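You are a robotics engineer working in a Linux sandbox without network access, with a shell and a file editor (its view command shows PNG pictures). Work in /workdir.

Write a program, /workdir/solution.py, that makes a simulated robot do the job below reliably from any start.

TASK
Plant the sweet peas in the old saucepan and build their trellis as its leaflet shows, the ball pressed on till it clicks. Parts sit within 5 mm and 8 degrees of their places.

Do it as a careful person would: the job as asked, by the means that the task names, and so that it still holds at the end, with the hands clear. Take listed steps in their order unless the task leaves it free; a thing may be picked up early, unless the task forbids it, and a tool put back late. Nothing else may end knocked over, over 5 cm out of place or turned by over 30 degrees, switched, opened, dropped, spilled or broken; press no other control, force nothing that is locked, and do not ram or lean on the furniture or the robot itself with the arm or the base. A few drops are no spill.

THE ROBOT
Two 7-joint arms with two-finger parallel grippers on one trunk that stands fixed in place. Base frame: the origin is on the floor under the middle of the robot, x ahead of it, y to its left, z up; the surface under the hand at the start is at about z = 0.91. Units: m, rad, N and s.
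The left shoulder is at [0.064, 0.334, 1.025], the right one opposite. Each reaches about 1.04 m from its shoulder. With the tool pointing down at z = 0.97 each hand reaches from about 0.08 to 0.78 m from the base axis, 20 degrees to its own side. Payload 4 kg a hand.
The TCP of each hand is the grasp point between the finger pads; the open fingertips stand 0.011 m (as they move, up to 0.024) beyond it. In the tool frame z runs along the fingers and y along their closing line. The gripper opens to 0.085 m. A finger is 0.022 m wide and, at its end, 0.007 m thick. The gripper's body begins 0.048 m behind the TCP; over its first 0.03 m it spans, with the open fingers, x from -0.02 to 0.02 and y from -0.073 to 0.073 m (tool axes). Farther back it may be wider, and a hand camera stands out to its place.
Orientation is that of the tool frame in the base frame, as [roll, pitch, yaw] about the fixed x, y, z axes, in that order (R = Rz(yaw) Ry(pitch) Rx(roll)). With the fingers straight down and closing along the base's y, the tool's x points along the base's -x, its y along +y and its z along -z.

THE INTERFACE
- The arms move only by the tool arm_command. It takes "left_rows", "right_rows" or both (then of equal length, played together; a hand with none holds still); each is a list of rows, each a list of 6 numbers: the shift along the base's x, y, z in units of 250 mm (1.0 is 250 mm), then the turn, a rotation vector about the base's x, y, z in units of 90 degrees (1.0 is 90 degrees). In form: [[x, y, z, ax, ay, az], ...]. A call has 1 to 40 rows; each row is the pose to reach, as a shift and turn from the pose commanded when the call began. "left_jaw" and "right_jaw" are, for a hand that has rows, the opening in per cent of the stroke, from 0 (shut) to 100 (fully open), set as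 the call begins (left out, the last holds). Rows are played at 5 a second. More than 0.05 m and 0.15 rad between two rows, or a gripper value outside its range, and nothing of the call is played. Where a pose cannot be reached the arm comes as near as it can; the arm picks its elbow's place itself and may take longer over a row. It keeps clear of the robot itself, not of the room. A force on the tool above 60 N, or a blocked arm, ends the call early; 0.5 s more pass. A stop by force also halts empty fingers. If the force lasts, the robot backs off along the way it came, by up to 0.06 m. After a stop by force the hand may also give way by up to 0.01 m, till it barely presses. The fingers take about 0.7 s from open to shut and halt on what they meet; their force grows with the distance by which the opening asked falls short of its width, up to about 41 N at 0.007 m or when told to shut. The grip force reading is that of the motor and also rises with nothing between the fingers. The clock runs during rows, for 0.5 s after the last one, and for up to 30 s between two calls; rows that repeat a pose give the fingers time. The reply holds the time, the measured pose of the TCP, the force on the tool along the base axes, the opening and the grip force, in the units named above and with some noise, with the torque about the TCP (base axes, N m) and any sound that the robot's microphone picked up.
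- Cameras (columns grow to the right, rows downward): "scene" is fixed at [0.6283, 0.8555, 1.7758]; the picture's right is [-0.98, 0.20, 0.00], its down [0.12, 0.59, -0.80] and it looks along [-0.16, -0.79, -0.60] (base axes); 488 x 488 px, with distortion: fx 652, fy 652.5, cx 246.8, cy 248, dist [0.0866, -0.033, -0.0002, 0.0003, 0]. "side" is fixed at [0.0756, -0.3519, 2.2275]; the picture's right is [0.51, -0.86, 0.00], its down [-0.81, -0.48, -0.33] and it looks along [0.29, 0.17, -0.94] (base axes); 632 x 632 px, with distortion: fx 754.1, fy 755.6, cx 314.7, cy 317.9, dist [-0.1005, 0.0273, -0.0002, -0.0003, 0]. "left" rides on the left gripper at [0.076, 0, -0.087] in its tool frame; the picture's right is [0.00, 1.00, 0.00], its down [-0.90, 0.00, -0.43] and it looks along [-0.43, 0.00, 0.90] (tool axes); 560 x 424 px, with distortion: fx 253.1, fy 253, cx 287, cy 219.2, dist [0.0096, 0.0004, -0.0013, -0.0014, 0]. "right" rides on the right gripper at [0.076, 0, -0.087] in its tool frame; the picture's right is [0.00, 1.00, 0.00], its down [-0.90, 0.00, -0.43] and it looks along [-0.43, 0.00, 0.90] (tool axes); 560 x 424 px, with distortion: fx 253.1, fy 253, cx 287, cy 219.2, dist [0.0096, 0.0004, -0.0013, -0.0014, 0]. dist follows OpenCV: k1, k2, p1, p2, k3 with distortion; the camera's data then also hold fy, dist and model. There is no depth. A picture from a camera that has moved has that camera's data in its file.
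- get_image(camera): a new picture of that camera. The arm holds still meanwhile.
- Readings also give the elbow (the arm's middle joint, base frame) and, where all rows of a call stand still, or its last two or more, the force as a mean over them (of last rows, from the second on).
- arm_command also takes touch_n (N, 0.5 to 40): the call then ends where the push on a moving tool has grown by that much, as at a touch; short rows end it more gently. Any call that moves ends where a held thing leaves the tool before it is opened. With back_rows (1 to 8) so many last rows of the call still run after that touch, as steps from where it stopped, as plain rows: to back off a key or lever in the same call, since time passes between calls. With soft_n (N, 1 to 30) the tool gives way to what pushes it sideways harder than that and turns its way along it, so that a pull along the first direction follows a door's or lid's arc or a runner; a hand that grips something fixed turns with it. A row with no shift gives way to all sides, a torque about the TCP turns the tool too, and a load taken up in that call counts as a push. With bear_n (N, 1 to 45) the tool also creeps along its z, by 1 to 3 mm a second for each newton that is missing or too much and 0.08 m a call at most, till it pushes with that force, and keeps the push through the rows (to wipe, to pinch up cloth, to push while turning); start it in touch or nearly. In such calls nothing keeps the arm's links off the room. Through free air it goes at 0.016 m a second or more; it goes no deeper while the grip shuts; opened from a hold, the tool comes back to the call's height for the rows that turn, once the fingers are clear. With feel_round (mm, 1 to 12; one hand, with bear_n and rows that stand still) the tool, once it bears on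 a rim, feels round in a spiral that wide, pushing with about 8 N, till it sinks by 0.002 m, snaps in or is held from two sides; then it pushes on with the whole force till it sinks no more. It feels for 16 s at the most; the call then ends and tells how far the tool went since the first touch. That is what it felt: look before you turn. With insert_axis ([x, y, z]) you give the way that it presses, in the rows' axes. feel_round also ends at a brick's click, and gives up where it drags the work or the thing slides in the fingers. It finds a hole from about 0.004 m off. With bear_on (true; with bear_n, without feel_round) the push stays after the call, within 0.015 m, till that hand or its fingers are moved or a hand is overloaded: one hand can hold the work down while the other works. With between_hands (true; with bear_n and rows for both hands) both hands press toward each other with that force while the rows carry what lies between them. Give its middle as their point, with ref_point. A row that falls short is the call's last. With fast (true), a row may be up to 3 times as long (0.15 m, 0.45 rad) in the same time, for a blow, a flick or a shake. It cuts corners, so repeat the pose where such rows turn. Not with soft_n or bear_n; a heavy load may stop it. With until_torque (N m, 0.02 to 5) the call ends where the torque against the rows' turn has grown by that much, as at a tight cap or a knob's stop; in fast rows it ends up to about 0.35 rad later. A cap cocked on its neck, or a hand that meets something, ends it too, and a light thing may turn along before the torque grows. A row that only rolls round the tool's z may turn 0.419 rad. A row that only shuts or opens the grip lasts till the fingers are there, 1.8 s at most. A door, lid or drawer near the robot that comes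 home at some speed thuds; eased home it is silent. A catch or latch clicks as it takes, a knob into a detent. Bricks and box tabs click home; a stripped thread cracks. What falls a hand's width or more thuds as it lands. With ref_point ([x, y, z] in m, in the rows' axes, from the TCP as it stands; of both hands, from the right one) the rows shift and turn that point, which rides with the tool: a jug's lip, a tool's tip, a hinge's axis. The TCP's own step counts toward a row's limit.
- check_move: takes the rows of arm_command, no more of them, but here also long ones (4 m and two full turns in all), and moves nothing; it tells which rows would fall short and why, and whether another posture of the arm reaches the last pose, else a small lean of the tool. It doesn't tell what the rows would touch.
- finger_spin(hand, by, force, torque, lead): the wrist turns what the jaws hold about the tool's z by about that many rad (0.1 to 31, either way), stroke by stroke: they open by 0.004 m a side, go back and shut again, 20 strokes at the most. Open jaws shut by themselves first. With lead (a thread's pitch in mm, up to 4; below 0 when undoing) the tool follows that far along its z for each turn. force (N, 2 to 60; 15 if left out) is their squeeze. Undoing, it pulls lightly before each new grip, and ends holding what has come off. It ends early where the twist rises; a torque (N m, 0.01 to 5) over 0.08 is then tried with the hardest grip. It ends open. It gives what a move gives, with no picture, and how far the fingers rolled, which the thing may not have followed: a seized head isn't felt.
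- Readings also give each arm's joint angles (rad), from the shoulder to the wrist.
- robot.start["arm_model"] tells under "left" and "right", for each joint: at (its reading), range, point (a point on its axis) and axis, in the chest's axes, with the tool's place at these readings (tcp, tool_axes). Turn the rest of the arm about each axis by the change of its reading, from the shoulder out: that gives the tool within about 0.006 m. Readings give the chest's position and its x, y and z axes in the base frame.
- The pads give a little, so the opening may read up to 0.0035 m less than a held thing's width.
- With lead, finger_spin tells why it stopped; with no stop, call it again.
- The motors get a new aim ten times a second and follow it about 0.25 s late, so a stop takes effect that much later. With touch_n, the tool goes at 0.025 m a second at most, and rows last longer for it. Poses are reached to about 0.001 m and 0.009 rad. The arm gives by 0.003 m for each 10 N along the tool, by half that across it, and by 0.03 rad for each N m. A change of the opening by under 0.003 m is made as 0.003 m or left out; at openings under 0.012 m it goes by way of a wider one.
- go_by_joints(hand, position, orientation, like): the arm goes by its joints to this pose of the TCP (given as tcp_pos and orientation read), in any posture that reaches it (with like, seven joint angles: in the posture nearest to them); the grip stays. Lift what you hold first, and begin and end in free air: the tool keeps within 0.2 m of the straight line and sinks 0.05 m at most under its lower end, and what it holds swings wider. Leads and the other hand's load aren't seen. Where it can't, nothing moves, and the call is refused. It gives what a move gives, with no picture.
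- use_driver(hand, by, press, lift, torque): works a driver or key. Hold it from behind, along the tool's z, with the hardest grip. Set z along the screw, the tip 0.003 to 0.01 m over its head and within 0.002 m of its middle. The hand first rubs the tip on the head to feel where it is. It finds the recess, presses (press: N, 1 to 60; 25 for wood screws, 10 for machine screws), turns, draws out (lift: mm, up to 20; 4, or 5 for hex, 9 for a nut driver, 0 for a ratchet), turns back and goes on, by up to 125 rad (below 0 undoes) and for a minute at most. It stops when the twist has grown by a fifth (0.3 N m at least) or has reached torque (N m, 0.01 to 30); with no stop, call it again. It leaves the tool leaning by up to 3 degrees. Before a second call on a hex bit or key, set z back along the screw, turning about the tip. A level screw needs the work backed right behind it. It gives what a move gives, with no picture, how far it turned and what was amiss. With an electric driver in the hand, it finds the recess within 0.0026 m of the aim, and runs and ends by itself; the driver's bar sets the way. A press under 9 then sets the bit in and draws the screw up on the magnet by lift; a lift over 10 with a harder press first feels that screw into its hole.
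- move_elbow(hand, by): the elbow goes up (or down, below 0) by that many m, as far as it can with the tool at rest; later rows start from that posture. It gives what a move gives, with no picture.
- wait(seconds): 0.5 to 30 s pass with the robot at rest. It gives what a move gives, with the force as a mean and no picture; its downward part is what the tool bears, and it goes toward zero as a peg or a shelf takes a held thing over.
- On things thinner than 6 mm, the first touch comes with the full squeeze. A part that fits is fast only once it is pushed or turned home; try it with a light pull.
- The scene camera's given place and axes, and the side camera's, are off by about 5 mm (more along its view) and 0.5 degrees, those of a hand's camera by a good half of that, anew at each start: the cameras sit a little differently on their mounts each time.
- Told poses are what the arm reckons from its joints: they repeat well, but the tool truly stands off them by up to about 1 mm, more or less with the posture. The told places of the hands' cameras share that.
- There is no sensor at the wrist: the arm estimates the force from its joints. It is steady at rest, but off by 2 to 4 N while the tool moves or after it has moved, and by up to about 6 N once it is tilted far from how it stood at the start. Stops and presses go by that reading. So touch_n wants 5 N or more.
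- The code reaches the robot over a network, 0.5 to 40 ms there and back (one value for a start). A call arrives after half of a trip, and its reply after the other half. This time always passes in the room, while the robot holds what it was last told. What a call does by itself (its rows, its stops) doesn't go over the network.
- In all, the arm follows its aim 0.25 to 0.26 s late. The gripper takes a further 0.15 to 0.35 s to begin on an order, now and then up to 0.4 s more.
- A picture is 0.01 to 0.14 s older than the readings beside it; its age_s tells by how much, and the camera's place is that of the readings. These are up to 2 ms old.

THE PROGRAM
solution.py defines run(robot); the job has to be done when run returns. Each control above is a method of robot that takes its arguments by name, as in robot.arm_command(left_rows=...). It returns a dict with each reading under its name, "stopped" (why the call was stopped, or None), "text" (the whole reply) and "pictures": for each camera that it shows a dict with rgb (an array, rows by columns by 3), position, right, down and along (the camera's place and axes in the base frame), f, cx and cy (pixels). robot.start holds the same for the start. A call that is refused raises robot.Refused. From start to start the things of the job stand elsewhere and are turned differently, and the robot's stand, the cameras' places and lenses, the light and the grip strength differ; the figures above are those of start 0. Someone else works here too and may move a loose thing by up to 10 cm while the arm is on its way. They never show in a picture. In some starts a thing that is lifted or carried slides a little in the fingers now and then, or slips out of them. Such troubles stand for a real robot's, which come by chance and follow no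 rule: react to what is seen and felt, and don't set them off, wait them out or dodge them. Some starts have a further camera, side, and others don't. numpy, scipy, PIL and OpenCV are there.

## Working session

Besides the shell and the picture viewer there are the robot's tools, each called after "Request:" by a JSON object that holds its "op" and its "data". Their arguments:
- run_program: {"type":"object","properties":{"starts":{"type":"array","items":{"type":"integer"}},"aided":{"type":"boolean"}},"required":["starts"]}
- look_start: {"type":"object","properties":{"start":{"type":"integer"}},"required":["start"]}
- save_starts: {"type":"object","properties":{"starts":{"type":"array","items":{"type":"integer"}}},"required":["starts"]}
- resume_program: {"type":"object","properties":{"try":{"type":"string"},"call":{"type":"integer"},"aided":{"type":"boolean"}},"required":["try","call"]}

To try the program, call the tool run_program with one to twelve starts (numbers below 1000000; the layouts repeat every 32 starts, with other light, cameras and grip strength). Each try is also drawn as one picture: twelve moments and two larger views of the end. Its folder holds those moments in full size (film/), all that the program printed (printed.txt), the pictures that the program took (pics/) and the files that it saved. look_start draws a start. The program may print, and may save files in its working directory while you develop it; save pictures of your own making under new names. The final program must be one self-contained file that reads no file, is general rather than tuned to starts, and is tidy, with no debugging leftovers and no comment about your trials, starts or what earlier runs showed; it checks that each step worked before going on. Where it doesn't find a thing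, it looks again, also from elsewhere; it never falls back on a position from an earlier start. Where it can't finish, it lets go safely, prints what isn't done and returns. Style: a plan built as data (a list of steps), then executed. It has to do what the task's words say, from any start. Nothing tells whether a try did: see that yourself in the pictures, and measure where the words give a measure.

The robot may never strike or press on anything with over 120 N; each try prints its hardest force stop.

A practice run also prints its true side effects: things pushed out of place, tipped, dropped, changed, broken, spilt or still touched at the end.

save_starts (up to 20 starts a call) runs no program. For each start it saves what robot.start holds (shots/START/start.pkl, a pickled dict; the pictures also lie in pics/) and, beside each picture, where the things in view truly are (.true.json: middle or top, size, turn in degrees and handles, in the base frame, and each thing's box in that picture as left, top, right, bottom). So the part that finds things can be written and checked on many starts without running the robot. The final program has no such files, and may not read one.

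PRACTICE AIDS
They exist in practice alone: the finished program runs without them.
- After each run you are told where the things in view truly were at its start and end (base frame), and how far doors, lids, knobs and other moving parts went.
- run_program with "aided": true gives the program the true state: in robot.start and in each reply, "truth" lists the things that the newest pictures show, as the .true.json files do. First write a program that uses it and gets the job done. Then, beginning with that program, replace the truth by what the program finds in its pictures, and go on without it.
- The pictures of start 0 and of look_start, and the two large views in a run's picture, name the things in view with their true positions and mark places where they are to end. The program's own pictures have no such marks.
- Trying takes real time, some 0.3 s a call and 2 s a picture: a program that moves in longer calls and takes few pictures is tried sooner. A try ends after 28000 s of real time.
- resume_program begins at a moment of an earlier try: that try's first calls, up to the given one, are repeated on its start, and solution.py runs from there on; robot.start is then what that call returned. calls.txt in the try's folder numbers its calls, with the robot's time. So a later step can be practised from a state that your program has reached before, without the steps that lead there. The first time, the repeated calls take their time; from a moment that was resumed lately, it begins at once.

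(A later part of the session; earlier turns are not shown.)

```bash
cd /workdir && cat src/h_eyes.py
```

```text
# ---------------------------------------------------------------- finding things

TOP = ((0.2, 0.75), (-0.68, 0.3))        # the part of the table that is searched
# hand, the middle of what it looks at, and the camera's azimuth and elevation as seen from there
SURVEY = [("left", (0.45, 0.0), 170, 70), ("right", (0.45, -0.38), 170, 70),
          ("left", (0.58, -0.15), 90, 70), ("right", (0.58, -0.38), 110, 70),
          ("left", (0.36, -0.2), 90, 55), ("right", (0.4, -0.45), 130, 70),
          ("left", (0.55, -0.35), 70, 55), ("left", (0.5, 0.1), 120, 70)]
# the directions from which each camera looks at the pan to learn how it sits
CALIBRATION = {"left": [(180, 70), (120, 40), (75, 55), (200, 40)],
               "right": [(180, 70), (200, 40), (255, 55), (150, 45)]}


def near_to(azimuth, elevation):
    """A dislike of camera directions that grows with their distance from this one."""
    return lambda a, e: (abs((a - azimuth + 180) % 360 - 180) * np.cos(np.radians(elevation)) + abs(e - elevation)) / 10


def nearer_hand(frame):
    return HANDS[bool(frame[1, 3] < -0.12)]


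def around(frame, reach):
    return [(max(low, middle - reach), min(high, middle + reach)) for middle, (low, high) in zip(frame[:2, 3], TOP)]


def in_fingers(shape, frame, pads):
    """A guess for a part between two pads. A label held by its edges shows little of its turn, so that is kept."""
    if shape is LABEL and abs(pads[:3, 1] @ frame[:3, 0]) < 0.9:
        return Guess(shape, frame, (0.004, 0.002, 0.004, 0.03, 0.08, 0.0005), pose(pads[:3, 3], frame[:3, :3]))
    return Guess(shape, frame, (0.004, 0.001, 0.004, 0.02, 0.08, 0.04), pads)


class Eyes:
    """Keeps the places of the things up to date."""

    def __init__(self, mover, room):
        self.mover, self.room = mover, room
        self.pan, self.rack = room.things[:2]

    def heed(self, views, *but):
        for view in views:
            view.heed([thing for thing in self.room.things
                       if thing.frame is not None and (thing not in but or thing.shape is PAN)])

    @staticmethod
    def resting(thing, frame, doubt=0.01):
        """A guess for a thing that rests on something level."""
        leaning = {CANE: 0.02, LABEL: 0.01, BALL: 0.15}.get(thing.shape, 0.002)
        turning = 0.03 if thing.shape is LABEL and frame[2, 2] > 0.9 else 0.3
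        looks = TOPPLED_SEEDLING if thing.shape is SEEDLING and frame[2, 2] < 0.9 else thing.looks
        return Guess(looks, frame, (doubt, doubt, 0.0001, leaning, leaning, turning))

    def find(self, thing, views, area, fallen=False, ignore=(), least_score=0.25):
        """Search an area for a thing; tells whether it was found."""
        self.heed(views, thing, *ignore)
        if thing.shape is LABEL:       # the white borders of the table look much like it
            xs = self.room.back - np.array([[TABLE_DEPTH - 0.02, TABLE_DEPTH - 0.05], [0.05, 0.02]])
            area = np.clip(area[0], *xs), np.maximum(area[1], self.room.wall + np.array([0.02, 0.05]))
        mark = np.vstack([corners for _, corners in thing.looks.pieces]).mean(0)
        twins = [place(t.frame, mark) for t in self.room.things
                 if t.shape is thing.shape and t is not thing and t.frame is not None]
        guesses = []
        for rest in thing.rests[:None if fallen else 1]:
            upright = rest[2, 2] > 0.9
            yaws = range(-60, 60, 5) if upright and thing.period in (120, 360) else \
                [0] if upright and not thing.period else range(0, 180 if upright else 360, 10)
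            for score, frame in search(self.resting(thing, rest).shape, [rest], yaws, views, area):
                guess = self.resting(thing, frame)
                if score > least_score:
                    fit([guess], views)
                    taken = any(np.linalg.norm((place(guess.frame, mark) - twin)[:2]) < 0.025 for twin in twins)
                    if guess.quality > 0.5 and not taken:
                        guesses.append((score * guess.share, guess.frame))
        if guesses:
            thing.frame = max(guesses, key=lambda guess: guess[0])[1]
            self.find_turn(thing, views, 0)
        return bool(guesses)

    @staticmethod
    def writing_lead(frame, views):
        """How much more writing (dark between light margins) the upper half of a lying label bears than the lower."""
        heights = np.linspace(0.007, LABEL_LENGTH - 0.007, 40)
        lead, total = 0, 1
        for view in views:
            facing = unit(place(inverse(frame), view.frame[:3, 3]))[0]
            face = [[(0.0022 * np.sign(facing), y, z) for z in heights] for y in (-0.0055, 0.0055, -0.0015, 0.0015)]
            uv, depth = view.project(place(frame, face))
            white, shown = sample(view.colour("white"), uv), view.shows(uv, depth).min(0)
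            weights = shown * shown[::-1] * (0.2 * facing / depth.mean()) ** 2
            lead += (weights * (white[:2] - white[2:]).sum(0)) @ np.sign(heights - LABEL_LENGTH / 2)
            total += weights.sum() / 2
        return lead / total

    def find_turn(self, thing, views, margin):
        """Some things look much alike in other turns, so try those too; a new one has to win by a margin."""
        def take_best(frames, reaches):
            guesses = [self.resting(thing, frame) for frame in [thing.frame] + frames]
            for guess in guesses:
                fit([guess], views, reaches)
            thing.frame = max(guesses, key=lambda guess: guess.share + margin * (guess is guesses[0])).frame

        if thing.shape in (BLUE_HOOP, WHITE_HOOP, BALL):
            centre = pose(place(thing.frame, BALL_NECK * Z * (thing.shape is BALL)))
            take_best([centre @ turn(Z, a) @ inverse(centre) @ thing.frame
                       for a in np.linspace(0, thing.period or 360, 16, endpoint=False)[1:]], FINE)
        if thing.shape is LABEL and thing.frame[2, 2] < 0.5:
            thing.period = 180         # once it has fallen, there is no telling its front from its back
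            centre = pose((*place(thing.frame, LABEL.middle)[:2], 0)) @ turn(Z, heading(thing.frame[:3, 2]))
            take_best([centre @ pose(slide * X) @ rest
                       for rest, slide in product(thing.rests[1:], np.linspace(-0.02, 0.02, 5))], COARSE)
            if self.writing_lead(thing.frame, views) < -margin:
                thing.frame = thing.frame @ pose(LABEL_LENGTH * Z) @ turn(X, 180)

    @staticmethod
    def find_in_fingers(shape, pads, frame, views):
        """The best guess for a held part, which may have slid between the pads and turned about its own axis."""
        def merit(guess):
            """The farther a guess is from where the part was, the better it has to fit."""
            return guess.share - min(1.5 * shape.moves(frame, guess.frame), 0.15) - 0.01 * (guess is not still)

        def best_of(so_far, frames):
            guesses = [in_fingers(shape, candidate, pads) for candidate in frames]
            for guess in guesses:
                fit([guess], views)
            return max([so_far] + [guess for guess in guesses if guess.quality > 0.45], key=merit)

        still = in_fingers(shape, frame, pads)
        fit([still], views, FINE)
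        best = best_of(still, [shifted(frame, -depth * Z) for depth in (0, 0.006, 0.012, 0.018, 0.024)])
        if shape is not SEEDLING:
            best = best_of(best, search_fingers(shape, pads, frame, views))
        if shape in (BLUE_HOOP, WHITE_HOOP, LABEL):
            turned = best_of(best, [best.frame @ turn(Z, degrees) for degrees in range(-30, 31, 6) if degrees])
            if shape is not LABEL or turned.share > best.share + 0.12:
                best = turned
        return best

    def find_racked(self, thing, views, fallen):
        """Find a cane or the label in the rack; tells whether it is there."""
        if self.rack.frame is None or thing.shape not in (CANE, LABEL):
            return False
        self.heed(views, thing)
        self.rack.frame = self.rack.frame @ turn(Z, 180 * (self.rack.frame[0, 0] < 0))
        free = [slot for slot in RACK_SLOTS if all(t.slot is not slot for t in self.room.things)]
        guesses = [self.resting(thing, self.rack.frame @ slot, 0.004) for slot in free]
        for guess in guesses:
            fit([guess], views)
        best = max(range(len(free)), key=lambda k: guesses[k].share)     # one view along the row would fit any slot
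        if guesses[best].share > (0.45 if fallen else 0.1 if len(free) == 1 else 0.3):
            thing.frame, thing.slot = guesses[best].frame, free[best]
        return thing.slot is not None

    def confirm(self, thing, views, doubt=0.01):
        """Refine a thing's place if it is still about where it was. What stands in the rack counts as one thing."""
        racked = [t for t in self.room.things if t.slot is not None]
        if thing in racked or (thing is self.rack and racked):
            self.heed(views, *racked)
            shape = Shape(pieces_of((t.shape, t.slot) for t in racked))
            doubts = (doubt, doubt, 0.0001, 0.003, 0.003, 10 * doubt)
            guess = Guess(shape, self.rack.frame, doubts, pose(thing.frame[:3, 3]))
            thing = self.rack
        else:
            self.heed(views, thing)
            guess = self.resting(thing, thing.frame, doubt)
        fit([guess], views)
        if guess.quality > 0.4:
            self.move(thing, guess.frame)
            self.find_turn(thing, views, 0.08)
        return guess.quality > 0.4

    def move(self, thing, frame):
        """Note a thing's new place; what stands in it goes along."""
        for part in self.room.things:
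            if thing is self.rack and part.slot is not None:
                part.frame = frame @ part.slot
            if thing is self.pan and part.placed:
                part.frame = frame @ inverse(thing.frame) @ part.frame
        thing.frame = frame

    def look_round(self, things, views=(), least=0, fallen=False):
        """Look from one place after another till all these things are found."""
        views = list(views)
        for count, (hand, target, azimuth, elevation) in enumerate(SURVEY, 1):
            views += self.mover.watch(hand, (*target, TABLE + 0.05), 0.4, near_to(azimuth, elevation), self.room.things)
            if views and count >= least and all([self.spot(thing, views, TOP, fallen) for thing in things]):
                return views
            missing = [thing for thing in things if thing.frame is None]
            if self.rack in things and any(thing.shape in (CANE, LABEL) for thing in missing):
                for thing in things:
                    if thing.shape in (RACK, CANE, LABEL):
                        thing.frame = thing.slot = None
        raise Trouble("not found: " + ", ".join(thing.name for thing in missing))

    def look_at(self, frame, distance, ignore, elevation=70):
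        """A view of the table at this place, if a free hand can get there."""
        direction = near_to(170, elevation) if elevation > 60 else near_to(90, elevation)
        return self.mover.watch(nearer_hand(frame), (*frame[:2, 3], TABLE + 0.04), distance, direction, ignore)

    def spot(self, thing, views, area, fallen):
        """Whether a thing's place is known, or can be told from these views."""
        return thing.frame is not None or self.find_racked(thing, views, fallen) \
            or (fallen or thing.shape is not LABEL) and self.find(thing, views, area, fallen)

    def find_again(self, thing, views, fallen=False):
        """Find a thing that is not where it was: near there first, then anywhere."""
        lost = [thing]
        if thing.slot is not None:
            lost = [self.rack] + [t for t in self.room.things if t.slot is not None]
        stood = lost[0].frame
        for hand in HANDS:
            if np.linalg.norm((self.mover.tool(hand) - stood)[:2, 3]) < 0.3:
                self.mover.rise(hand, TABLE + max(t.shape.high[2] for t in lost) + 0.08)
        views = views + self.look_at(stood, 0.36, lost)
        if fallen:
            views += self.look_at(stood, 0.3, lost, 40)
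        for t in lost:
            t.frame = t.slot = None
        if not all([self.spot(t, views, around(stood, 0.15), fallen) for t in lost]):
            views = self.look_round(lost, views, fallen=True)
        if thing.shape is LABEL and abs(thing.frame[2, 1]) > 0.9:      # on an edge, it shows its writing to the sides
            sides = [near_to(heading(way * thing.frame[:3, 0]), 30) for way in (1, -1)]
            views += self.mover.watch(nearer_hand(thing.frame), place(thing.frame, LABEL.middle), 0.22,
                                      lambda a, e: min(side(a, e) for side in sides), [thing])
            self.find_turn(thing, views, 0)
        self.confirm(thing, views)

    def check_pan(self, hand):
        """Find the pan again with this hand's camera, as one thing with what stands in it."""
        pan, planted, views = self.pan, [thing for thing in self.room.things if thing.placed], []
        pieces = pieces_of((t.shape, inverse(pan.frame) @ t.frame) for t in planted if t.shape is not SEEDLING)
        whole = Thing(pan.name, Shape(pan.looks.pieces + pieces), pan.period, pan.rests)
        for azimuth in (90, 170, 130):
            views += self.mover.watch(hand, place(pan.frame, whole.shape.middle), 0.32,
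                                      near_to(SIDES[hand] * azimuth, 50), planted)
            if len(views) > 1 and self.find(whole, views, around(pan.frame, 0.13), ignore=planted, least_score=0):
                return self.move(pan, whole.frame)
        raise Trouble("the saucepan is not found again")

    def find_at(self, part, frames):
        """Find a part close to one of these poses, if need be with a look from elsewhere; tells whether it is there."""
        views = [self.mover.view(hand) for hand in HANDS]
        for azimuth in (150, 210, None):
            self.heed(views, part)
            guesses = [Guess(part.looks, frame, (0.003, 0.003, 0.004, 0.04, 0.04, 0.02)) for frame in frames]
            for guess in guesses:
                fit([guess], views)
            best = max(guesses, key=lambda guess: guess.share + 0.05 * (guess is guesses[0]))
            if best.quality > 0.45:
                part.frame = best.frame
                return True
            if azimuth:
                views += self.mover.watch(HANDS[azimuth > 180], place(frames[0], part.shape.middle), 0.26,
                                          near_to(azimuth, 40), [part])
        return False

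    def find_missing(self, but):
        missing = [thing for thing in self.room.things if thing.frame is None and thing is not but]
        if missing:
            self.look_round(missing, fallen=True)

    def survey(self):
        """Find everything from above, then learn from close looks at the pan how the cameras sit."""
        mover, room = self.mover, self.room
        views = [mover.view(hand) for hand in HANDS]
        with suppress(Trouble):
            room.measure(views)
        for hand in HANDS:
            mover.rise_clear(hand)
        views = self.look_round(room.things, views, least=2)
        room.floor = TABLE
        for hand, directions in CALIBRATION.items():
            for direction in directions:
                views += mover.watch(hand, place(self.pan.frame, FERRULES), 0.24, near_to(*direction))
        sharp = [thing for thing in room.things if thing.shape in (PAN, BLUE_HOOP, WHITE_HOOP, DOME)]
        self.heed(views, *sharp)
        mover.mounts = fit([self.resting(thing, thing.frame) for thing in sharp], views, calibrate=True)
        for view in views:
            view.frame = view.told @ mover.mounts[view.hand]
        room.measure(views)
        ball = next(thing for thing in room.things if thing.shape is BALL)
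        views += self.look_at(ball.frame, 0.25, [ball])
        for thing in room.things:
            if thing.slot is None:
                self.confirm(thing, views)
```

```bash
cd /workdir && cat src/i_job.py
```

```text
# ---------------------------------------------------------------- the job

OPEN = 0.014              # how much wider than a part the fingers open
THIN = 0.006              # on less than this the fingers shut with their full force, which would shift the rack
LIFT = 0.05
SLIDE = 0.008             # a slide in the fingers that calls for a new plan; leaves do not tell a smaller one
TWIST = np.radians(15)    # a turn in the fingers that calls for one
BACK = pose((0, 0, -0.045))
LABEL_TWISTS = np.diff([0, 0, 5, -5, 10, -10, 0])     # degrees from one try to the next
TRIES, SAME_TROUBLES = 14, 5
# in the order in which they are tried: the leeway, and whether the part is put aside and taken anew
RESORTS = [(0, False), (0.002, False), (0, True), (0.004, False), (0.004, True)]


@dataclass
class Held:
    part: Thing
    hand: str
    in_tool: np.ndarray
    width: float
    slot: np.ndarray       # where it stood in the rack, if it did
    awkward: bool          # whether it has to be put aside and taken anew
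    mishaps: int = 0
    doubts: set = field(default_factory=set)        # what has been given a second look on its way
    dead_ends: list = field(default_factory=list)   # postures to which no way was found


def is_near(route, posture):
    return travel(route, posture).min() < 0.6


class Planner:
    """Chooses hands, grips and ways. A way is its cost and a list of tool poses."""

    def __init__(self, mover, room):
        self.mover, self.room = mover, room
        self.pan, self.rack = room.things[:2]

    def hand_gap(self, tools, at_tool, ignore=()):
        return self.room.gap(carry(along(tools, 0.012), at_tool), ignore).min()

    def exits(self, part, lift):
        """Lists of shifts that free a resting part: straight up or, from under something, to a side first."""
        points = place(part.frame, part.shape.cloud[::2])
        spheres = np.c_[points, np.full((len(points), 2), (0.003, self.room.leeway))]

        def free(shifts):
            frames = along([pose(shift) for shift in [0.004 * Z] + shifts], 0.004)[1:]
            return self.room.gap(carry(frames, spheres), [part]).min() > 0

        if part.slot is not None or part.frame[2, 3] > TABLE + 0.035 or free([lift * Z]):
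            return [[lift * Z]]
        sides = [polar(distance, a, 0.004) for distance, a in product((0.015, 0.04, 0.07), range(0, 360, 30))]
        return [[side, side + lift * Z] for side in sides if free([side, side + lift * Z])][:5] or [[lift * Z]]

    def ways_to_take(self, part, grip, exits):
        """Before the part, at it, and on till it is lifted."""
        opened, shut = hand_spheres(grip.width + OPEN), hand_spheres(grip.width)
        for same in part.alike():
            hold = part.frame @ same @ grip.tool
            if hold[2, 2] > 0.05 or self.room.gap(carry(hold[None], opened)) < 0:
                continue
            for shifts, before in product(exits, (hold @ BACK, shifted(hold, 0.07 * Z))):
                tools = [before, hold] + [shifted(hold, shift) for shift in shifts]
                spare = min(self.hand_gap(tools[:1], opened) - 0.002, self.hand_gap(tools[:2], opened),
                            self.hand_gap(tools[1:], shut, [part]))
                if spare > 0:
                    yield 150 * max(0.006 - spare, 0), tools
                    break

    def ways_to_put(self, part, in_tool, width, target):
        """High over the target, at its entry, seated, and let go."""
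        opened, shut = hand_spheres(width + OPEN / 2), hand_spheres(width)
        for frame in target.entries:
            entry = frame @ inverse(in_tool)
            high, seated = shifted(entry, target.hover * Z), shifted(entry, -target.depth * Z)
            if seated[2, 2] > 0.65 or self.room.gap(carry(seated[None], opened), [part]) < 0:
                continue
            spare = min(self.hand_gap([high], shut, [part]) - 0.002, self.hand_gap([high, seated], shut, [part]))
            stood, part.frame = part.frame, seated @ in_tool
            touching = min(self.hand_gap([seated], opened) - 0.0005, 0)
            for away in (seated @ BACK, shifted(seated, 0.07 * Z)):
                leaving = min(self.hand_gap([away], opened) - 0.002, self.hand_gap([seated, away], opened) - touching)
                if leaving > 0:
                    break
            part.frame = stood
            if min(spare, leaving) > 0:
                yield 150 * max(0.006 - min(spare, leaving), 0), [high, entry, seated, away]

    def with_routes(self, hand, ways):
        """(cost, tool poses, postures) for each posture in which an arm can go these ways."""
        options = []
        for cost, tools in ways:
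            across = max(-SIDES[hand] * place(tools[1], -0.2 * Z)[1], 0)
            options += [(cost + 5 * across + 40 * max(0.03 - room, 0), tools, route)
                        for route, room in zip(*self.mover.routes(hand, tools))]
        return options

    def choose(self, part, target, lift, leeway):
        """The best hand, grip and way of taking a part such that it can be put at a target, or None."""
        self.room.leeway, best = leeway, (np.inf,)
        exits = self.exits(part, lift)
        gentle = [grip for grip in part.grips if grip.width > THIN or part.slot is None]
        for grip in sorted(gentle, key=lambda grip: grip.cost):
            if grip.cost + 0.8 > best[0]:
                break
            takes = list(self.ways_to_take(part, grip, exits))
            puts = list(self.ways_to_put(part, inverse(grip.tool), grip.width, target)) if takes else []
            for hand in HANDS if puts else ():
                first = self.with_routes(hand, takes)
                second = self.with_routes(hand, puts) if first else []
                ends = np.array([route[0] for _, _, route in second])
                for cost, tools, route in first if second else ():
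                    total = grip.cost + cost + 0.25 * travel(route[0], self.mover.posture(hand)) \
                        + np.min([option[0] for option in second] + 0.5 * travel(ends, route[-1])) \
                        + sum(1 + 2 * is_near(route, end) for used, end in part.dead_ends if used == hand)
                    best = min(best, (total, hand, grip, tools, route), key=lambda option: option[0])
        return best[1:] or None

    def way_to_put(self, held, targets):
        """The best tool poses and postures for putting the held part at the first target that it can reach."""
        leeways = [leeway for leeway in LEEWAYS if leeway >= self.room.leeway]
        for target, self.room.leeway in ((target, leeway) for target in targets for leeway in leeways):
            options = self.with_routes(held.hand, self.ways_to_put(held.part, held.in_tool, held.width, target))
            if options:
                here = self.mover.posture(held.hand)
                costs = [cost + 0.5 * travel(route[0], here) + sum(2 * is_near(route, end) for end in held.dead_ends)
                         for cost, _, route in options]
                return options[np.argmin(costs)][1:]
        held.awkward = True
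        raise NoRoom(f"the {held.part.name} cannot be put there as it is held")

    def in_pan(self, step, part):
        """The step's seat as a target."""
        entry, low = step.entry_pose(self.pan), step.mates[0] is self.pan
        return Target([entry @ same for same in part.alike()], step.entry - max(step.drop, 0), 0.06 if low else 0.035)

    def open_rests(self, part):
        """The ways in which a part can rest at the most open spot of the table."""
        room = self.room
        spots = np.array(list(product(np.arange(max(0.28, room.back - 0.33), room.back - 0.13, 0.01),
                                      np.arange(room.wall + 0.14, room.wall + 0.66, 0.01))))
        others = np.vstack([place(t.frame, t.shape.sparse) for t in room.things
                            if t is not part and t.frame is not None])
        spot = spots[cKDTree(others[:, :2]).query(spots)[0].argmax()]
        frames = [turn(Z, yaw) @ rest for rest in (part.rests[1:] if part.shape in (CANE, LABEL) else part.rests[:1])
                  for yaw in range(0, 360 if rest[2, 2] < 0.9 else max(part.period, 1), 20)]
        return [shifted(frame, (*spot - place(frame, part.shape.middle)[:2], 0)) for frame in frames]

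    @staticmethod
    def on_table(part, rests, leans=(np.eye(4),)):
        """These resting poses as a target; the part may arrive with a lean that it loses when let go."""
        entries = []
        for rest, same, lean in product(rests, part.alike(30), leans):
            frame = rest @ same @ lean
            foot = np.r_[place(frame, part.shape.middle)[:2], place(frame, part.shape.cloud)[:, 2].min()]
            entries.append(shifted(frame, (*place(rest, part.shape.middle)[:2], TABLE) - foot))
        return Target(entries, 0.0, 0.06)

    def is_handy(self, part, rest, step):
        """Whether a part that rests like this can be taken straight to the step's seat."""
        stood, part.frame = part.frame, rest
        choice = self.choose(part, self.in_pan(step, part), LIFT, 0)
        part.frame = stood
        return choice is not None

    def asides(self, held, step):
        """Targets where the held part can wait (for a step, if one is given), the best first."""
        part, closing = held.part, held.in_tool[1, :3]
        if held.slot is not None:
            entry = self.rack.frame @ held.slot @ pose(SLOT_DEPTH * Z)
            yield Target([entry @ same for same in part.alike()], SLOT_DEPTH, 0.02)
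        anyhow = self.open_rests(part)
        handy = [rest for rest in anyhow if step and self.is_handy(part, rest, step)]
        for lean, rests in product((0, 15, 30, 45, 60, 90), (handy, anyhow)):
            yield self.on_table(part, rests, [turn(closing, degrees) for degrees in {lean, -lean}])


class Gardener:
    """Carries out the steps."""

    def __init__(self, robot):
        self.room = Room()
        self.room.things, self.steps = make_plan()
        self.pan = self.room.things[0]
        self.mover = Mover(robot, self.room)
        self.eyes = Eyes(self.mover, self.room)
        self.planner = Planner(self.mover, self.room)
        self.held = None

    def choose(self, step):
        """The part for a step and how to take it; also whether it has to be put aside and taken anew."""
        planner = self.planner
        parts = sorted((part for part in step.parts if not part.placed),
                       key=lambda part: np.linalg.norm((part.frame - self.pan.frame)[:2, 3]))
        for (leeway, aside), part in product(RESORTS, parts):
            target = planner.on_table(part, planner.open_rests(part)) if aside else planner.in_pan(step, part)
            to_entry = (step.entry_pose(self.pan) - part.frame)[:3, 3]
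            stuck = np.linalg.norm(to_entry[:2]) < 0.015
            lift = max(LIFT + 0.015 * (part.shape is CANE), stuck * (to_entry[2] + 0.01))
            choice = planner.choose(part, target, lift, leeway)
            if choice:
                return (part, aside, *choice)
        self.eyes.find_again(parts[0], [], fallen=True)
        raise Trouble(f"no grip fits the {parts[0].name}")

    def take(self, step):
        """Pick up a part for this step."""
        mover = self.mover
        for _ in range(5):
            part, aside, hand, grip, tools, route = self.choose(step)
            mover.jaw(hand, grip.width + OPEN)
            try:
                mover.go(hand, route)
            except NoRoom:
                part.dead_ends.append((hand, route[0]))
                raise
            expected, views = part.frame, [mover.view(hand)]
            if not self.eyes.confirm(part, views, 0.0015):
                print(f"The {part.name} is not where it was; looking for it.")
                self.eyes.find_again(part, views + [mover.view(other(hand))])
                continue
            change = difference(tools[1], part.frame @ inverse(expected) @ tools[1])
            if np.linalg.norm(change[:3]) < 0.005:
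                break
        else:
            raise Trouble(f"the {part.name} does not stay where it is seen")
        before, hold, *way_out = (shifted(tool, change[:3]) for tool in tools)
        mover.line(hand, before)
        may_wedge = part.shape is LABEL and part.frame[2, 2] > 0.9       # a full squeeze twists it in its slot
        asked = grip.width - (0.0015 if may_wedge else 0.008 if part.shape is SEEDLING else grip.width)
        arrived = mover.feel(hand, hold, 0.025, 8) < 0.002
        if arrived:
            mover.jaw(hand, asked)
        if abs(mover.width(hand) - grip.width) > 0.004 or mover.width(hand) < asked + 0.0006:
            mover.jaw(hand, grip.width + OPEN)
            mover.line(hand, before)
            if part.frame[2, 3] < TABLE + 0.035:
                self.eyes.find_again(part, [mover.view(hand)], fallen=True)
            raise Trouble(f"the fingers did not {'close on' if arrived else 'get to'} the {part.name}")
        self.held = Held(part, hand, inverse(hold) @ part.frame, mover.width(hand), part.slot, aside)
        mover.take_load(hand, load_spheres(part.shape, self.held.in_tool))
        part.frame = part.slot = None
        for tool in way_out:
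            mover.line(hand, tool, speed=0.04)
        if may_wedge:
            mover.jaw(hand, 0)

    def observe(self, points, elevation, route):
        """Bring the other hand's camera to where it sees these points across the view of the holding hand's camera."""
        hand = self.held.hand
        own = heading(place(self.mover.tool(hand), CAMERA) - np.reshape(points, (-1, 3)).mean(0))

        def dislike(azimuth, above):
            return abs(above - elevation) / 20 + 3 * np.cos(np.radians(azimuth - own)) ** 2

        self.mover.jaw(other(hand), STROKE)
        try:
            self.mover.aim_camera(other(hand), points, 0.24, dislike, np.vstack(self.mover.bulk(hand, route)))
        except NoRoom:
            print("The second camera finds no good place; going on with what it sees.")

    def pads(self):
        return self.mover.tool(self.held.hand) @ pose((fingertip(self.held.width) - 0.006) * Z)

    def measure(self, mates=(), half_hidden=False):
        """Find the held part and its mates in new pictures; returns its pose in the tool and if they were seen."""
        held, views = self.held, [self.mover.view(hand) for hand in HANDS]
        tool = self.mover.tool(held.hand)
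        self.eyes.heed(views, *mates)
        part = in_fingers(held.part.shape, tool @ held.in_tool, self.pads())
        for view in views if part.shape is LABEL else ():
            view.free *= view.uncovered(np.array([[*place(part.frame, 0.1 * Z), 0.018]]))    # its top is in shadow
        if not half_hidden:
            part = self.eyes.find_in_fingers(part.shape, self.pads(), part.frame, views)
        leaning = 0.002 if self.pan in mates else 0.015
        guesses = [Guess(mate.looks, mate.frame, (0.002, 0.002, 0.0005, leaning, leaning, 0.02)) for mate in mates]
        fit(guesses, views)
        fit([part] + guesses, views, FINE)
        seen = [(mate, guess) for mate, guess in zip(mates, guesses) if guess.quality > 0.25]
        missed = any(guess.quality < 0.15 and max(guess.count) > 40 for guess in guesses)
        for mate, guess in seen:
            mate.frame = guess.frame
        vague = part.shape is SEEDLING and part.shape.moves(tool @ held.in_tool, part.frame) < SLIDE
        in_tool = held.in_tool if vague or part.quality < 0.25 else inverse(tool) @ part.frame
        return in_tool, bool(seen) and not missed

    def check_grip(self, mates=()):
        """Measure, and plan anew if the part has slid in the fingers or its mates are not where they were."""
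        (in_tool, seen), held = self.measure(mates), self.held
        tool, shape = self.mover.tool(held.hand), held.part.shape
        before, after = tool @ held.in_tool, tool @ in_tool
        held.in_tool, self.mover.loads[held.hand] = in_tool, load_spheres(shape, in_tool)
        if shape.moves(before, after) > SLIDE or np.linalg.norm(difference(before, after)[3:]) > TWIST:
            sunk = (place(before, shape.sparse) - place(after, shape.sparse))[:, 2].max()
            self.mover.rise(held.hand, tool[2, 3] + sunk)
            raise Moved(f"the {held.part.name} has slid in the fingers")
        if mates and not seen and "pan" not in held.doubts:
            held.doubts.add("pan")
            self.eyes.check_pan(other(held.hand))
            raise Moved("the saucepan needed another look")

    def glance(self):
        """On the way, see with the holding hand's camera if the part is in place; if in doubt, fetch the other."""
        held, shape = self.held, self.held.part.shape
        if "grip" in held.doubts or "white" in shape.inner:
            return
        guess = in_fingers(shape, self.mover.tool(held.hand) @ held.in_tool, self.pads())
        fit([guess], [self.mover.view(held.hand)])
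        if guess.quality < 0.35:
            held.doubts.add("grip")
            self.observe(place(guess.frame, shape.middle), 20, self.mover.posture(held.hand)[None])
            self.check_grip()
            raise Moved(f"the {held.part.name} needed another look")

    def carry(self, targets):
        """Bring the held part over a target, with an eye on the grip; returns the way down and the arm's route."""
        held = self.held
        tools, route = self.planner.way_to_put(held, targets)
        try:
            self.mover.go(held.hand, route, lookout=self.glance)
        except NoRoom:
            held.awkward |= bool(held.dead_ends)
            held.dead_ends.append(route[0])
            held.part.dead_ends.append((held.hand, self.mover.posture(held.hand)))
            raise
        return tools, route

    def aim(self, step, height):
        """The tool's pose that brings the held part, with the least turn, to this height above its entry."""
        held = self.held
        entry, now = step.entry_pose(self.pan), self.mover.tool(held.hand) @ held.in_tool
        same = max(held.part.alike(1), key=lambda same: np.trace(now[:3, :3].T @ (entry @ same)[:3, :3]))
        return shifted(entry @ same @ inverse(held.in_tool), height * Z)

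    def line_up(self, step):
        """Hold the part just above its entry, and correct that till the cameras agree."""
        for _ in range(4):
            self.mover.line(self.held.hand, self.aim(step, 0.01), speed=0.05)
            self.check_grip(step.mates)
            if np.linalg.norm(difference(self.mover.tool(self.held.hand), self.aim(step, 0.01))[:2]) < 0.0012:
                break

    def insert(self, step):
        """Lower the part onto its seat; where it catches, look again and try a little turned or to the side."""
        mover, hand = self.mover, self.held.hand
        mover.snapped = False
        twists = LABEL_TWISTS if self.held.part.shape is LABEL else (0, 0)
        nudges = [polar(step.nudge, a) for a in (90, 270, 0, 180)]
        for degrees, nudge in [(degrees, np.zeros(3)) for degrees in twists] + [(0, nudge) for nudge in nudges]:
            self.held.in_tool = self.held.in_tool @ turn(Z, degrees)
            self.line_up(step)
            above, inside, seated = (shifted(self.aim(step, height), nudge)
                                     for height in (0.004, -0.007, step.drop - step.entry))
            mover.line(hand, above, speed=0.02)
            if mover.feel(hand, inside, 0.006) < 0.003:
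                if step.snaps:
                    self.press(seated)
                else:
                    mover.feel(hand, seated, 0.02)
            if step.snaps and mover.snapped:
                return
            in_tool, _ = self.measure(step.mates, half_hidden=step.mates[0] is self.pan)
            if not step.snaps and self.is_seated(step, self.held.part, mover.tool(hand) @ in_tool):
                self.held.in_tool = in_tool
                return
            height = (mover.tool(hand) - self.aim(step, -step.entry))[2, 3]
            mover.line(hand, shifted(mover.tool(hand), (step.entry + 0.004 - height) * Z), speed=0.02)
        raise Trouble(f"the {self.held.part.name} does not go into its place")

    def is_seated(self, step, part, frame):
        seat, middle = shifted(step.entry_pose(self.pan), -step.entry * Z), pose(part.shape.middle[2] * Z)
        misses = [difference(seat @ same @ middle, frame @ middle) for same in part.alike(2)]
        miss = min(misses, key=lambda miss: np.linalg.norm(miss[3:]))
        blur = 0.004 * (part.shape is SEEDLING)       # leaves tell a place only roughly
        return np.linalg.norm(miss[:3]) < 0.005 + blur and np.linalg.norm(miss[3:]) < np.radians(8)

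    def press(self, seated):
        """Press the held part on, harder each time till it snaps, and ease off again."""
        mover, hand = self.mover, self.held.hand
        for force in (18, 24, 30):
            goal = shifted(seated, -0.0009 * force * Z)
            if not mover.snapped and not mover.line(hand, goal, speed=0.008, touch_n=force):
                mover.line(hand, shifted(mover.tool(hand), (mover.tool(hand) - goal)[:3, 3]), speed=0.02)

    def let_go(self, away):
        """Open the fingers and draw them back by this much."""
        mover, held = self.mover, self.held
        mover.line(held.hand, shifted(mover.tool(held.hand), 0.001 * Z), speed=0.005)
        held.part.frame, self.held = mover.tool(held.hand) @ held.in_tool, None
        mover.take_load(held.hand, NO_LOAD)
        mover.jaw(held.hand, held.width + OPEN / 2)
        goal = shifted(mover.tool(held.hand), away)
        if mover.feel(held.hand, goal, 0.025, 8) > 0.01:
            mover.jaw(held.hand, held.width + 2 * OPEN)
            mover.feel(held.hand, goal, 0.025, 8)

    def put(self, step):
        """Bring the held part to its seat and leave it there."""
        (_, _, seated, away), route = self.carry([self.planner.in_pan(step, self.held.part)])
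        meetings = [polar(CIRCLE, a) for a in CANE_ANGLES] if len(step.mates) == 3 else [0 * Z]
        points = place(step.entry_pose(self.pan), meetings)
        self.observe(np.vstack([points, points + 0.015 * Z]), step.watch_from, route)
        self.check_grip(step.mates)
        self.insert(step)
        self.let_go((away - seated)[:3, 3])

    def put_aside(self, step=None):
        """Set the held part down, so that it can be taken anew."""
        mover, held = self.mover, self.held
        (_, entry, seated, away), _ = self.carry(self.planner.asides(held, step))
        mover.line(held.hand, shifted(entry, 0.015 * Z), speed=0.05)
        if mover.feel(held.hand, shifted(seated, -0.002 * Z), 0.015) > 0.015:
            mover.line(held.hand, shifted(entry, 0.03 * Z), speed=0.05)
            held.slot = None
            raise Trouble(f"the {held.part.name} met something as it was put aside")
        self.let_go((away - seated)[:3, 3])

    def put_down(self):
        """Lower the held part onto whatever is under it, and let go."""
        hand = self.held.hand
        if len(self.mover.loads[hand]):
            lowest = place(self.mover.tool(hand) @ self.held.in_tool, self.held.part.shape.cloud)[:, 2].min()
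            self.mover.feel(hand, shifted(self.mover.tool(hand), (TABLE - lowest) * Z), 0.025)
        self.let_go(0.05 * Z)

    def check(self, step, part, hand):
        """See where a part that has left a hand has come to rest; tells whether that is its seat."""
        seat = shifted(step.entry_pose(self.pan), -step.entry * Z)
        if np.linalg.norm((part.frame - seat)[:2, 3]) < 0.02:
            same = max(part.alike(1), key=lambda same: np.trace(part.frame[:3, :3].T @ (seat @ same)[:3, :3]))
            if self.eyes.find_at(part, [seat @ same, part.frame]):
                part.placed = self.is_seated(step, part, part.frame)
                if part.placed and part.shape is SEEDLING:
                    self.pan.looks = SMALL_MARKS
                return part.placed
        self.eyes.find_again(part, [self.mover.view(hand)], fallen=True)
        return False

    def attempt(self, step):
        """Take a part, unless one is held, and put it in its seat or aside; tells whether the step is done."""
        self.eyes.find_missing(self.held and self.held.part)
        try:
            if not self.held:
                self.take(step)
            held = self.held
            if held.awkward:
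                self.put_aside(step)
            else:
                self.put(step)
        except Slipped:
            held = self.held
            print(f"The {held.part.name} has slipped out of the fingers.")
            self.let_go(np.zeros(3))
        return self.check(step, held.part, held.hand)

    def carry_out(self, step):
        """Do one step, and set right what goes wrong on the way."""
        troubles = []
        for _ in range(TRIES):
            try:
                if self.attempt(step):
                    return
            except Moved as news:
                print(f"Step '{step.name}': {news}.")
            except Trouble as trouble:
                print(f"Step '{step.name}': {trouble}.")
                troubles.append(str(trouble))
                if troubles.count(str(trouble)) == SAME_TROUBLES:
                    break
                if self.held:
                    self.held.mishaps += 1
                    self.held.awkward |= self.held.mishaps > 1 and self.held.part.shape is not LABEL
        raise Trouble(f"step '{step.name}' keeps failing")

    def clear_away(self):
        """Set down what is still held, and take both hands away from the work."""
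        setting_down = [self.put_aside, self.put_aside, self.put_down]
        for action in setting_down + [partial(self.mover.park, hand) for hand in HANDS]:
            try:
                if self.held or action not in setting_down:
                    action()
            except Trouble as trouble:
                print(f"While clearing away: {trouble}.")

    def work(self):
        left = list(self.steps)
        try:
            self.eyes.survey()
            while left:
                self.carry_out(left[0])
                left.pop(0)
        except Trouble as trouble:
            print(f"Giving up: {trouble}.")
        self.clear_away()
        print("Not done: " + "; ".join(step.name for step in left) + "." if left else "All steps are done.")


def run(robot):
    Gardener(robot).work()
```

```bash
cd /workdir && cat src/g_plan.py src/b_shapes.py
```

```text
# ---------------------------------------------------------------- the plan

@dataclass
class Grip:
    """A way to hold a part: the tool's pose in the part's frame, the opening, and how little it is liked."""
    tool: np.ndarray
    width: float
    cost: float


def pinch(point, width, depth, cost, azimuth, tilt, camera_above, roll=0):
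    """The grip whose fingertips reach that deep beyond a point of the part."""
    tool = pose(point) @ pointing(azimuth, tilt, camera_above) @ turn(Z, roll)
    return Grip(tool @ pose((0, 0, depth - fingertip(width))), width, cost)


def seedling_grips():
    """By the leaves, best from straight above."""
    return [pinch((0, 0, 0.05), 0.038, 0.012, 0, 0, 0, False)] \
        + [pinch((0, 0, 0.052), 0.038, 0.007, tilt / 15, 0, tilt, above)
           for tilt, above in product((25, 50, 70), (0, 1))]


def label_grips():
    """By its edges, near the top; where it lies flat, with the fingers' corners; on an edge, by its faces."""
    grips = [pinch((0, 0, 0.083), 0.016, 0.003, abs(tilt - 45) / 40 + abs(askew) / 15 + above + way / 60,
                   way + askew, tilt, above)
             for way, askew, tilt, above in product((0, 180), range(0, -35, -5), range(32, 69, 6), (0, 1))]
    for height, tilt, above in product((0.088, 0.078, 0.055, 0.03), (45, 55, 65, 75, 90, 110), (0, 1)):
        corner = place(turn(Y, -tilt), 0.011 * X)
        point = (0.0016 - abs(corner[0]), 0, height - corner[2])
        cost = 7 + abs(tilt - 75) / 20 + above - 10 * height
        grips += [pinch(point, 0.016, 0, cost, 0, tilt, above),
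                  pinch((0, 0, height), 0.0044, 0, cost + 2, 90, tilt, above)]
    return grips


def cane_grips():
    """From a side, between the beads."""
    return [pinch((0, 0, 0.183), 0.008, depth, abs(tilt - 55) / 20 + 0.5 * above + (depth < 0.01), 0, tilt, above)
            for depth, tilt, above in product((0.011, 0.004), (45, 60, 75), (0, 1))]


def hoop_grips(sleeve):
    """By a sleeve, or else by the ring between two sleeves; the fingers close along a radius."""
    grips = [pinch(polar(CIRCLE, 0, 0.0125), sleeve, 0.003, abs(tilt - 50) / 20 + 0.3 * (not above), way, tilt, above)
             for way, tilt, above in product((90, -90), (30, 40, 50, 60, 68), (0, 1))]
    for a, way, tilt, above in product((30, 60, 90), (90, -90), (0, 20, 40), (0, 1)):
        point = polar(CIRCLE, a, 0.004 + 0.009 * np.sin(np.radians(tilt)))
        grips.append(pinch(point, 0.007, 0, 1.0, a + way, tilt, above))
    return grips


def dome_grips():
    """By a leg, from outside."""
    return [pinch(dome_leg(0, 55), 0.007, 0.01, abs(tilt - 45) / 20, 180, tilt, above)
            for tilt, above in product((30, 45, 60), (0, 1))]


def ball_grips():
    """Across its neck's line; the last ones serve to move it out of a tight spot."""
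    grips = [pinch((0, 0, BALL_NECK), 0.03, depth, abs(tilt - 60) / 30 + abs(roll) / 30 + (depth < 0.008),
                   0, tilt, above, roll)
             for depth, tilt, above, roll in product((0.008, 0.004), (45, 60, 75, 88), (0, 1), (0, -25, 25))]
    return grips + [pinch((0, 0, BALL_NECK), 0.03, 0.008, 3, 0, 90, 0)] \
        + [pinch((0, 0, 0.02), 0.0395, 0.008, 3, 0, 90, 0, roll) for roll in (-90, 90)]


def standing(height=0.0):
    return pose((0, 0, TABLE + height))


def lying(height, middle, tilt=90, roll=0):
    return standing(height) @ turn(Y, tilt) @ turn(Z, roll) @ pose((0, 0, -middle))


@dataclass(eq=False)
class Thing:
    name: str
    shape: Shape
    period: int            # degrees after which it is the same again; 0 if it is round
    rests: list            # how it is laid out, then how else it can come to rest
    grips: list = ()
    looks: Shape = None    # what the cameras look for, if not its shape
    frame: np.ndarray = None
    slot: np.ndarray = None    # its pose in the rack's frame, while it stands there
    placed: bool = False
    dead_ends: list = field(default_factory=list)   # (hand, posture) with no way to it, or none onward with it

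    def __post_init__(self):
        self.looks = self.looks or self.shape

    def alike(self, spacing=15):
        """The turns about its axis that leave it the same."""
        return [turn(Z, a) for a in range(0, 360, self.period or spacing)]


@dataclass
class Step:
    """Put one of the parts at its seat in the pan's frame; it meets its mates at the height of entry above that."""
    name: str
    parts: list
    mates: list
    seat: np.ndarray
    entry: float
    drop: float = -0.002   # the fingers let go that far above the seat; below 0, they feel for it
    nudge: float = 0.0012  # how far to a side it is tried where it catches
    snaps: bool = False
    watch_from: int = 40   # the elevation of the second camera (degrees)

    def entry_pose(self, pan):
        """Where the part has to be as it meets its mates."""
        nominal = pan.frame @ shifted(self.seat, self.entry * Z)
        if len(self.mates) == 3:
            tips = np.array([place(cane.frame, CANE_LENGTH * Z) for cane in self.mates])
            spokes = place(inverse(nominal), tips) - place(inverse(nominal), tips.mean(0))
            yaw = np.mean([(heading(spoke) + 60) % 120 - 60 for spoke in spokes])
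            return pose(tips.mean(0), nominal[:3, :3]) @ turn(Z, yaw)
        return nominal if self.mates[0] is pan else self.mates[0].frame @ pose(PEG_TOP * Z)


@dataclass
class Target:
    """Poses in which a part may arrive, how deep it sinks from there, and how high above them it is brought."""
    entries: list
    depth: float
    hover: float


def make_plan():
    """The things on the table, and the leaflet's steps."""
    pan = Thing("saucepan", PAN, 360, [standing()], looks=ALL_MARKS)
    rack = Thing("rack", RACK, 180, [standing()])
    seedlings = [Thing(f"seedling {n}", SEEDLING, 0, [standing(), lying(0.0165, 0.036, 88)], seedling_grips())
                 for n in (1, 2, 3)]
    label = Thing("label", LABEL, 360, [standing(0.005), lying(0.008, 0.047, roll=90), lying(0.0022, 0.047)],
                  label_grips())
    canes = [Thing(f"cane {n}", CANE, 0, [standing(0.005), lying(0.011, LOW_BEAD, 87)], cane_grips())
             for n in (1, 2, 3)]
    blue = Thing("blue hoop", BLUE_HOOP, 120, [standing()], hoop_grips(0.0244))
    white = Thing("white hoop", WHITE_HOOP, 120, [standing()], hoop_grips(0.0186))
    top = Thing("dome", DOME, 120, [standing()], dome_grips())
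    ball = Thing("ball", BALL, 0, [lying(BALL_RADIUS, BALL_NECK), standing()], ball_grips())

    feet = SOIL - FERRULE_DEPTH
    dome_seat = feet + CANE_LENGTH - SOCKET_DEPTH
    steps = [
        *(Step(f"plant seedling {n}", seedlings, [pan], pose(hole - HOLE_DEPTH * Z), HOLE_DEPTH,
               drop=0.002, nudge=0.003) for n, hole in enumerate(HOLES, 1)),
        Step("stand the label in its slot", [label], [pan], pose(SLOT - SLOT_DEPTH * Z), SLOT_DEPTH),
        *(Step(f"stand cane {n} in its ferrule", canes, [pan], pose(ferrule - FERRULE_DEPTH * Z), FERRULE_DEPTH,
               nudge=0.002) for n, ferrule in enumerate(FERRULES, 1)),
        Step("slide on the blue hoop", [blue], canes, pose((feet + LOW_BEAD) * Z), CANE_LENGTH - LOW_BEAD,
             watch_from=20),
        Step("slide on the white hoop", [white], canes, pose((feet + HIGH_BEAD) * Z), CANE_LENGTH - HIGH_BEAD,
             watch_from=50),
        Step("set the dome on the canes", [top], canes, pose(dome_seat * Z), SOCKET_DEPTH, watch_from=20),
        Step("press on the ball", [ball], [top], pose((dome_seat + PEG_FOOT) * Z), PEG_TOP - PEG_FOOT,
             snaps=True, watch_from=20),
    ]
    return [pan, rack, *canes, label, blue, white, top, ball, *seedlings], steps

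# ---------------------------------------------------------------- shapes

def lathe(profile, foot=(0, 0, 0)):
    """Corners of an upright round body with this profile of (radius, height)."""
    return np.array([polar(r, a, z) for r, z in profile for a in range(0, 360, 12)]) + foot


def block(low, high):
    return np.array(list(product(*zip(low, high))), float)


def tube(path, radius):
    """Convex pieces of a round bar along a path."""
    path = np.array(path)
    tangents = unit(np.gradient(path, axis=0))
    side = unit(np.cross(tangents[0], tangents[len(path) // 2]))
    rings = [p + radius * turns(t, np.arange(16) * np.pi / 8) @ side for p, t in zip(path, tangents)]
    return [np.vstack(pair) for pair in zip(rings, rings[1:])]


def thin_out(points, cell):
    return points[np.unique(np.floor(points / cell).astype(int), axis=0, return_index=True)[1]]


class Shape:
    """A rigid body as convex pieces, each (colour, corners); a colour of None is not looked for."""

    def __init__(self, pieces, rough=1.0):
        self.pieces = [piece for piece in pieces if piece[0]]
        self.rough = rough
        skins = [(colour, self.skin(corners), corners.mean(0)) for colour, corners in pieces]
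        self.cloud = thin_out(np.vstack([skin for _, skin, _ in skins]), 0.0025)
        self.sparse = thin_out(self.cloud, 0.009)
        self.tree = cKDTree(self.cloud)
        self.low, self.high = self.cloud.min(0), self.cloud.max(0)
        self.middle = (self.low + self.high) / 2
        self.inner = {}
        for colour, skin, middle in skins:
            if colour:
                self.inner.setdefault(colour, []).append(middle + 0.7 * (skin - middle))

    def moves(self, before, after):
        """How far the shape moves between two poses, where it moves the most."""
        return np.linalg.norm(place(after, self.sparse) - place(before, self.sparse), axis=1).max()

    @staticmethod
    def skin(corners):
        triangles = corners[ConvexHull(corners, qhull_options="QJ").simplices]
        areas = np.linalg.norm(np.cross(*(triangles[:, 1:] - triangles[:, :1]).transpose(1, 0, 2)), axis=1)
        random = np.random.default_rng(0)
        chosen = random.choice(len(triangles), int(areas.sum() / 6e-6) + 8, p=areas / areas.sum())
        return np.einsum("nk,nkd->nd", random.dirichlet([1, 1, 1], len(chosen)), triangles[chosen])


def pieces_of(placed):
    """The coloured pieces of several (shape, pose)."""
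    return [(colour, place(frame, corners)) for shape, frame in placed for colour, corners in shape.pieces]


CIRCLE = 0.0645            # radius on which the canes stand
CANE_ANGLES = (0, 120, 240)
SOIL = 0.075               # heights in the pan, above the table
RIM = 0.105
HOLE_DEPTH, SLOT_DEPTH, FERRULE_DEPTH, SOCKET_DEPTH = 0.035, 0.035, 0.06, 0.016
CANE_LENGTH, LABEL_LENGTH = 0.29, 0.095
LOW_BEAD, HIGH_BEAD = 0.148, 0.224
PEG_FOOT, PEG_TOP = 0.063, 0.076
BALL_RADIUS, BALL_NECK = 0.015, 0.0245
HOLES = [polar(0.040, a, SOIL) for a in (60, 300, 180)]
FERRULES = [polar(CIRCLE, a, SOIL) for a in CANE_ANGLES]
SLOT = np.array([-0.0638, -0.036, SOIL])
RACK_SLOTS = [pose((0, y, 0.005)) for y in (0.075, 0.025, -0.025, -0.075)]


def pan_wall():
    def stave(a):
        return np.array([polar(r, b, z) for r in (0.086, 0.0915) for b in (a, a + 15) for z in (SOIL, RIM)])
    return [(None, stave(a)) for a in range(0, 360, 15)]


def hoop(colour, sleeve):
    ring = tube([polar(CIRCLE, a, 0.008) for a in range(0, 361, 10)], 0.0035)
    sleeves = [lathe([(sleeve, 0), (sleeve, 0.016)], polar(CIRCLE, a)) for a in CANE_ANGLES]
    return Shape([(colour, piece) for piece in ring + sleeves])


def dome_leg(a, along):
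    """A point on a leg of the dome, from the socket (0) to the hub (90)."""
    return polar(CIRCLE * np.cos(np.radians(along)), a, 0.023 + 0.034 * np.sin(np.radians(along)))


def dome():
    pieces = [lathe([(0.012, 0.050), (0.012, PEG_FOOT)]),
              lathe([(0.004, PEG_FOOT), (0.004, PEG_TOP - 0.002), (0.0025, PEG_TOP)])]
    for a in CANE_ANGLES:
        pieces.append(lathe([(0.009, 0), (0.009, 0.021), (0.004, 0.025)], polar(CIRCLE, a)))
        pieces += tube([dome_leg(a, along) for along in range(0, 91, 10)], 0.0035)
    return Shape([("green", piece) for piece in pieces])


HANDLE = np.vstack([block((-0.011, 0.088, 0.068), (0.011, 0.089, 0.082)),
                    block((-0.011, 0.221, 0.090), (0.011, 0.223, 0.104))])
PAN = Shape([(None, lathe([(0.080, 0), (0.0915, 0.015), (0.0915, SOIL)])), (None, HANDLE)] + pan_wall())
SMALL_MARKS = Shape([("brass", lathe([(0.0086, -0.0002), (0.0086, 0)], p)) for p in FERRULES]
                    + [("black", block((-0.0028, -0.0084, -0.0002), (0.0028, 0.0084, 0)) + SLOT)])
ALL_MARKS = Shape(SMALL_MARKS.pieces + [("black", lathe([(0.0183, -0.0002), (0.0183, 0)], p)) for p in HOLES])
RACK = Shape([("wood", block((-0.04, -0.1, 0), (0.04, 0.1, 0.04)))], rough=3.0)
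PLUG = lathe([(0.014, 0), (0.0165, 0.036)])
LEAVES = lathe([(0.014, 0.040), (0.019, 0.048), (0.018, 0.067), (0.010, 0.080)])
SEEDLING = Shape([(None, PLUG), ("green", LEAVES)], rough=5.0)
TOPPLED_SEEDLING = Shape([("brown", PLUG), ("green", LEAVES)], rough=4.0)
LABEL = Shape([("white", block((-0.0022, -0.008, 0), (0.0022, 0.008, LABEL_LENGTH)))])
CANE = Shape([("straw", lathe([(0.002, 0), (0.005, 0.008), (0.005, LOW_BEAD - 0.005)])),
              ("straw", lathe([(0.00375, LOW_BEAD), (0.00375, CANE_LENGTH - 0.008), (0.0012, CANE_LENGTH)])),
              ("green", lathe([(0.005, LOW_BEAD - 0.006), (0.011, LOW_BEAD - 0.002), (0.011, LOW_BEAD)])),
              ("green", lathe([(0.004, HIGH_BEAD - 0.007), (0.0066, HIGH_BEAD - 0.003), (0.004, HIGH_BEAD)]))])
BLUE_HOOP = hoop("blue", 0.0122)
WHITE_HOOP = hoop("white", 0.0095)
DOME = dome()
BALL = Shape([("yellow", lathe([(BALL_RADIUS * np.cos(a), BALL_NECK + BALL_RADIUS * np.sin(a))
                                for a in np.radians(np.arange(-84, 85, 12))])),
              ("yellow", lathe([(0.009, 0), (0.009, 0.015)]))])
```

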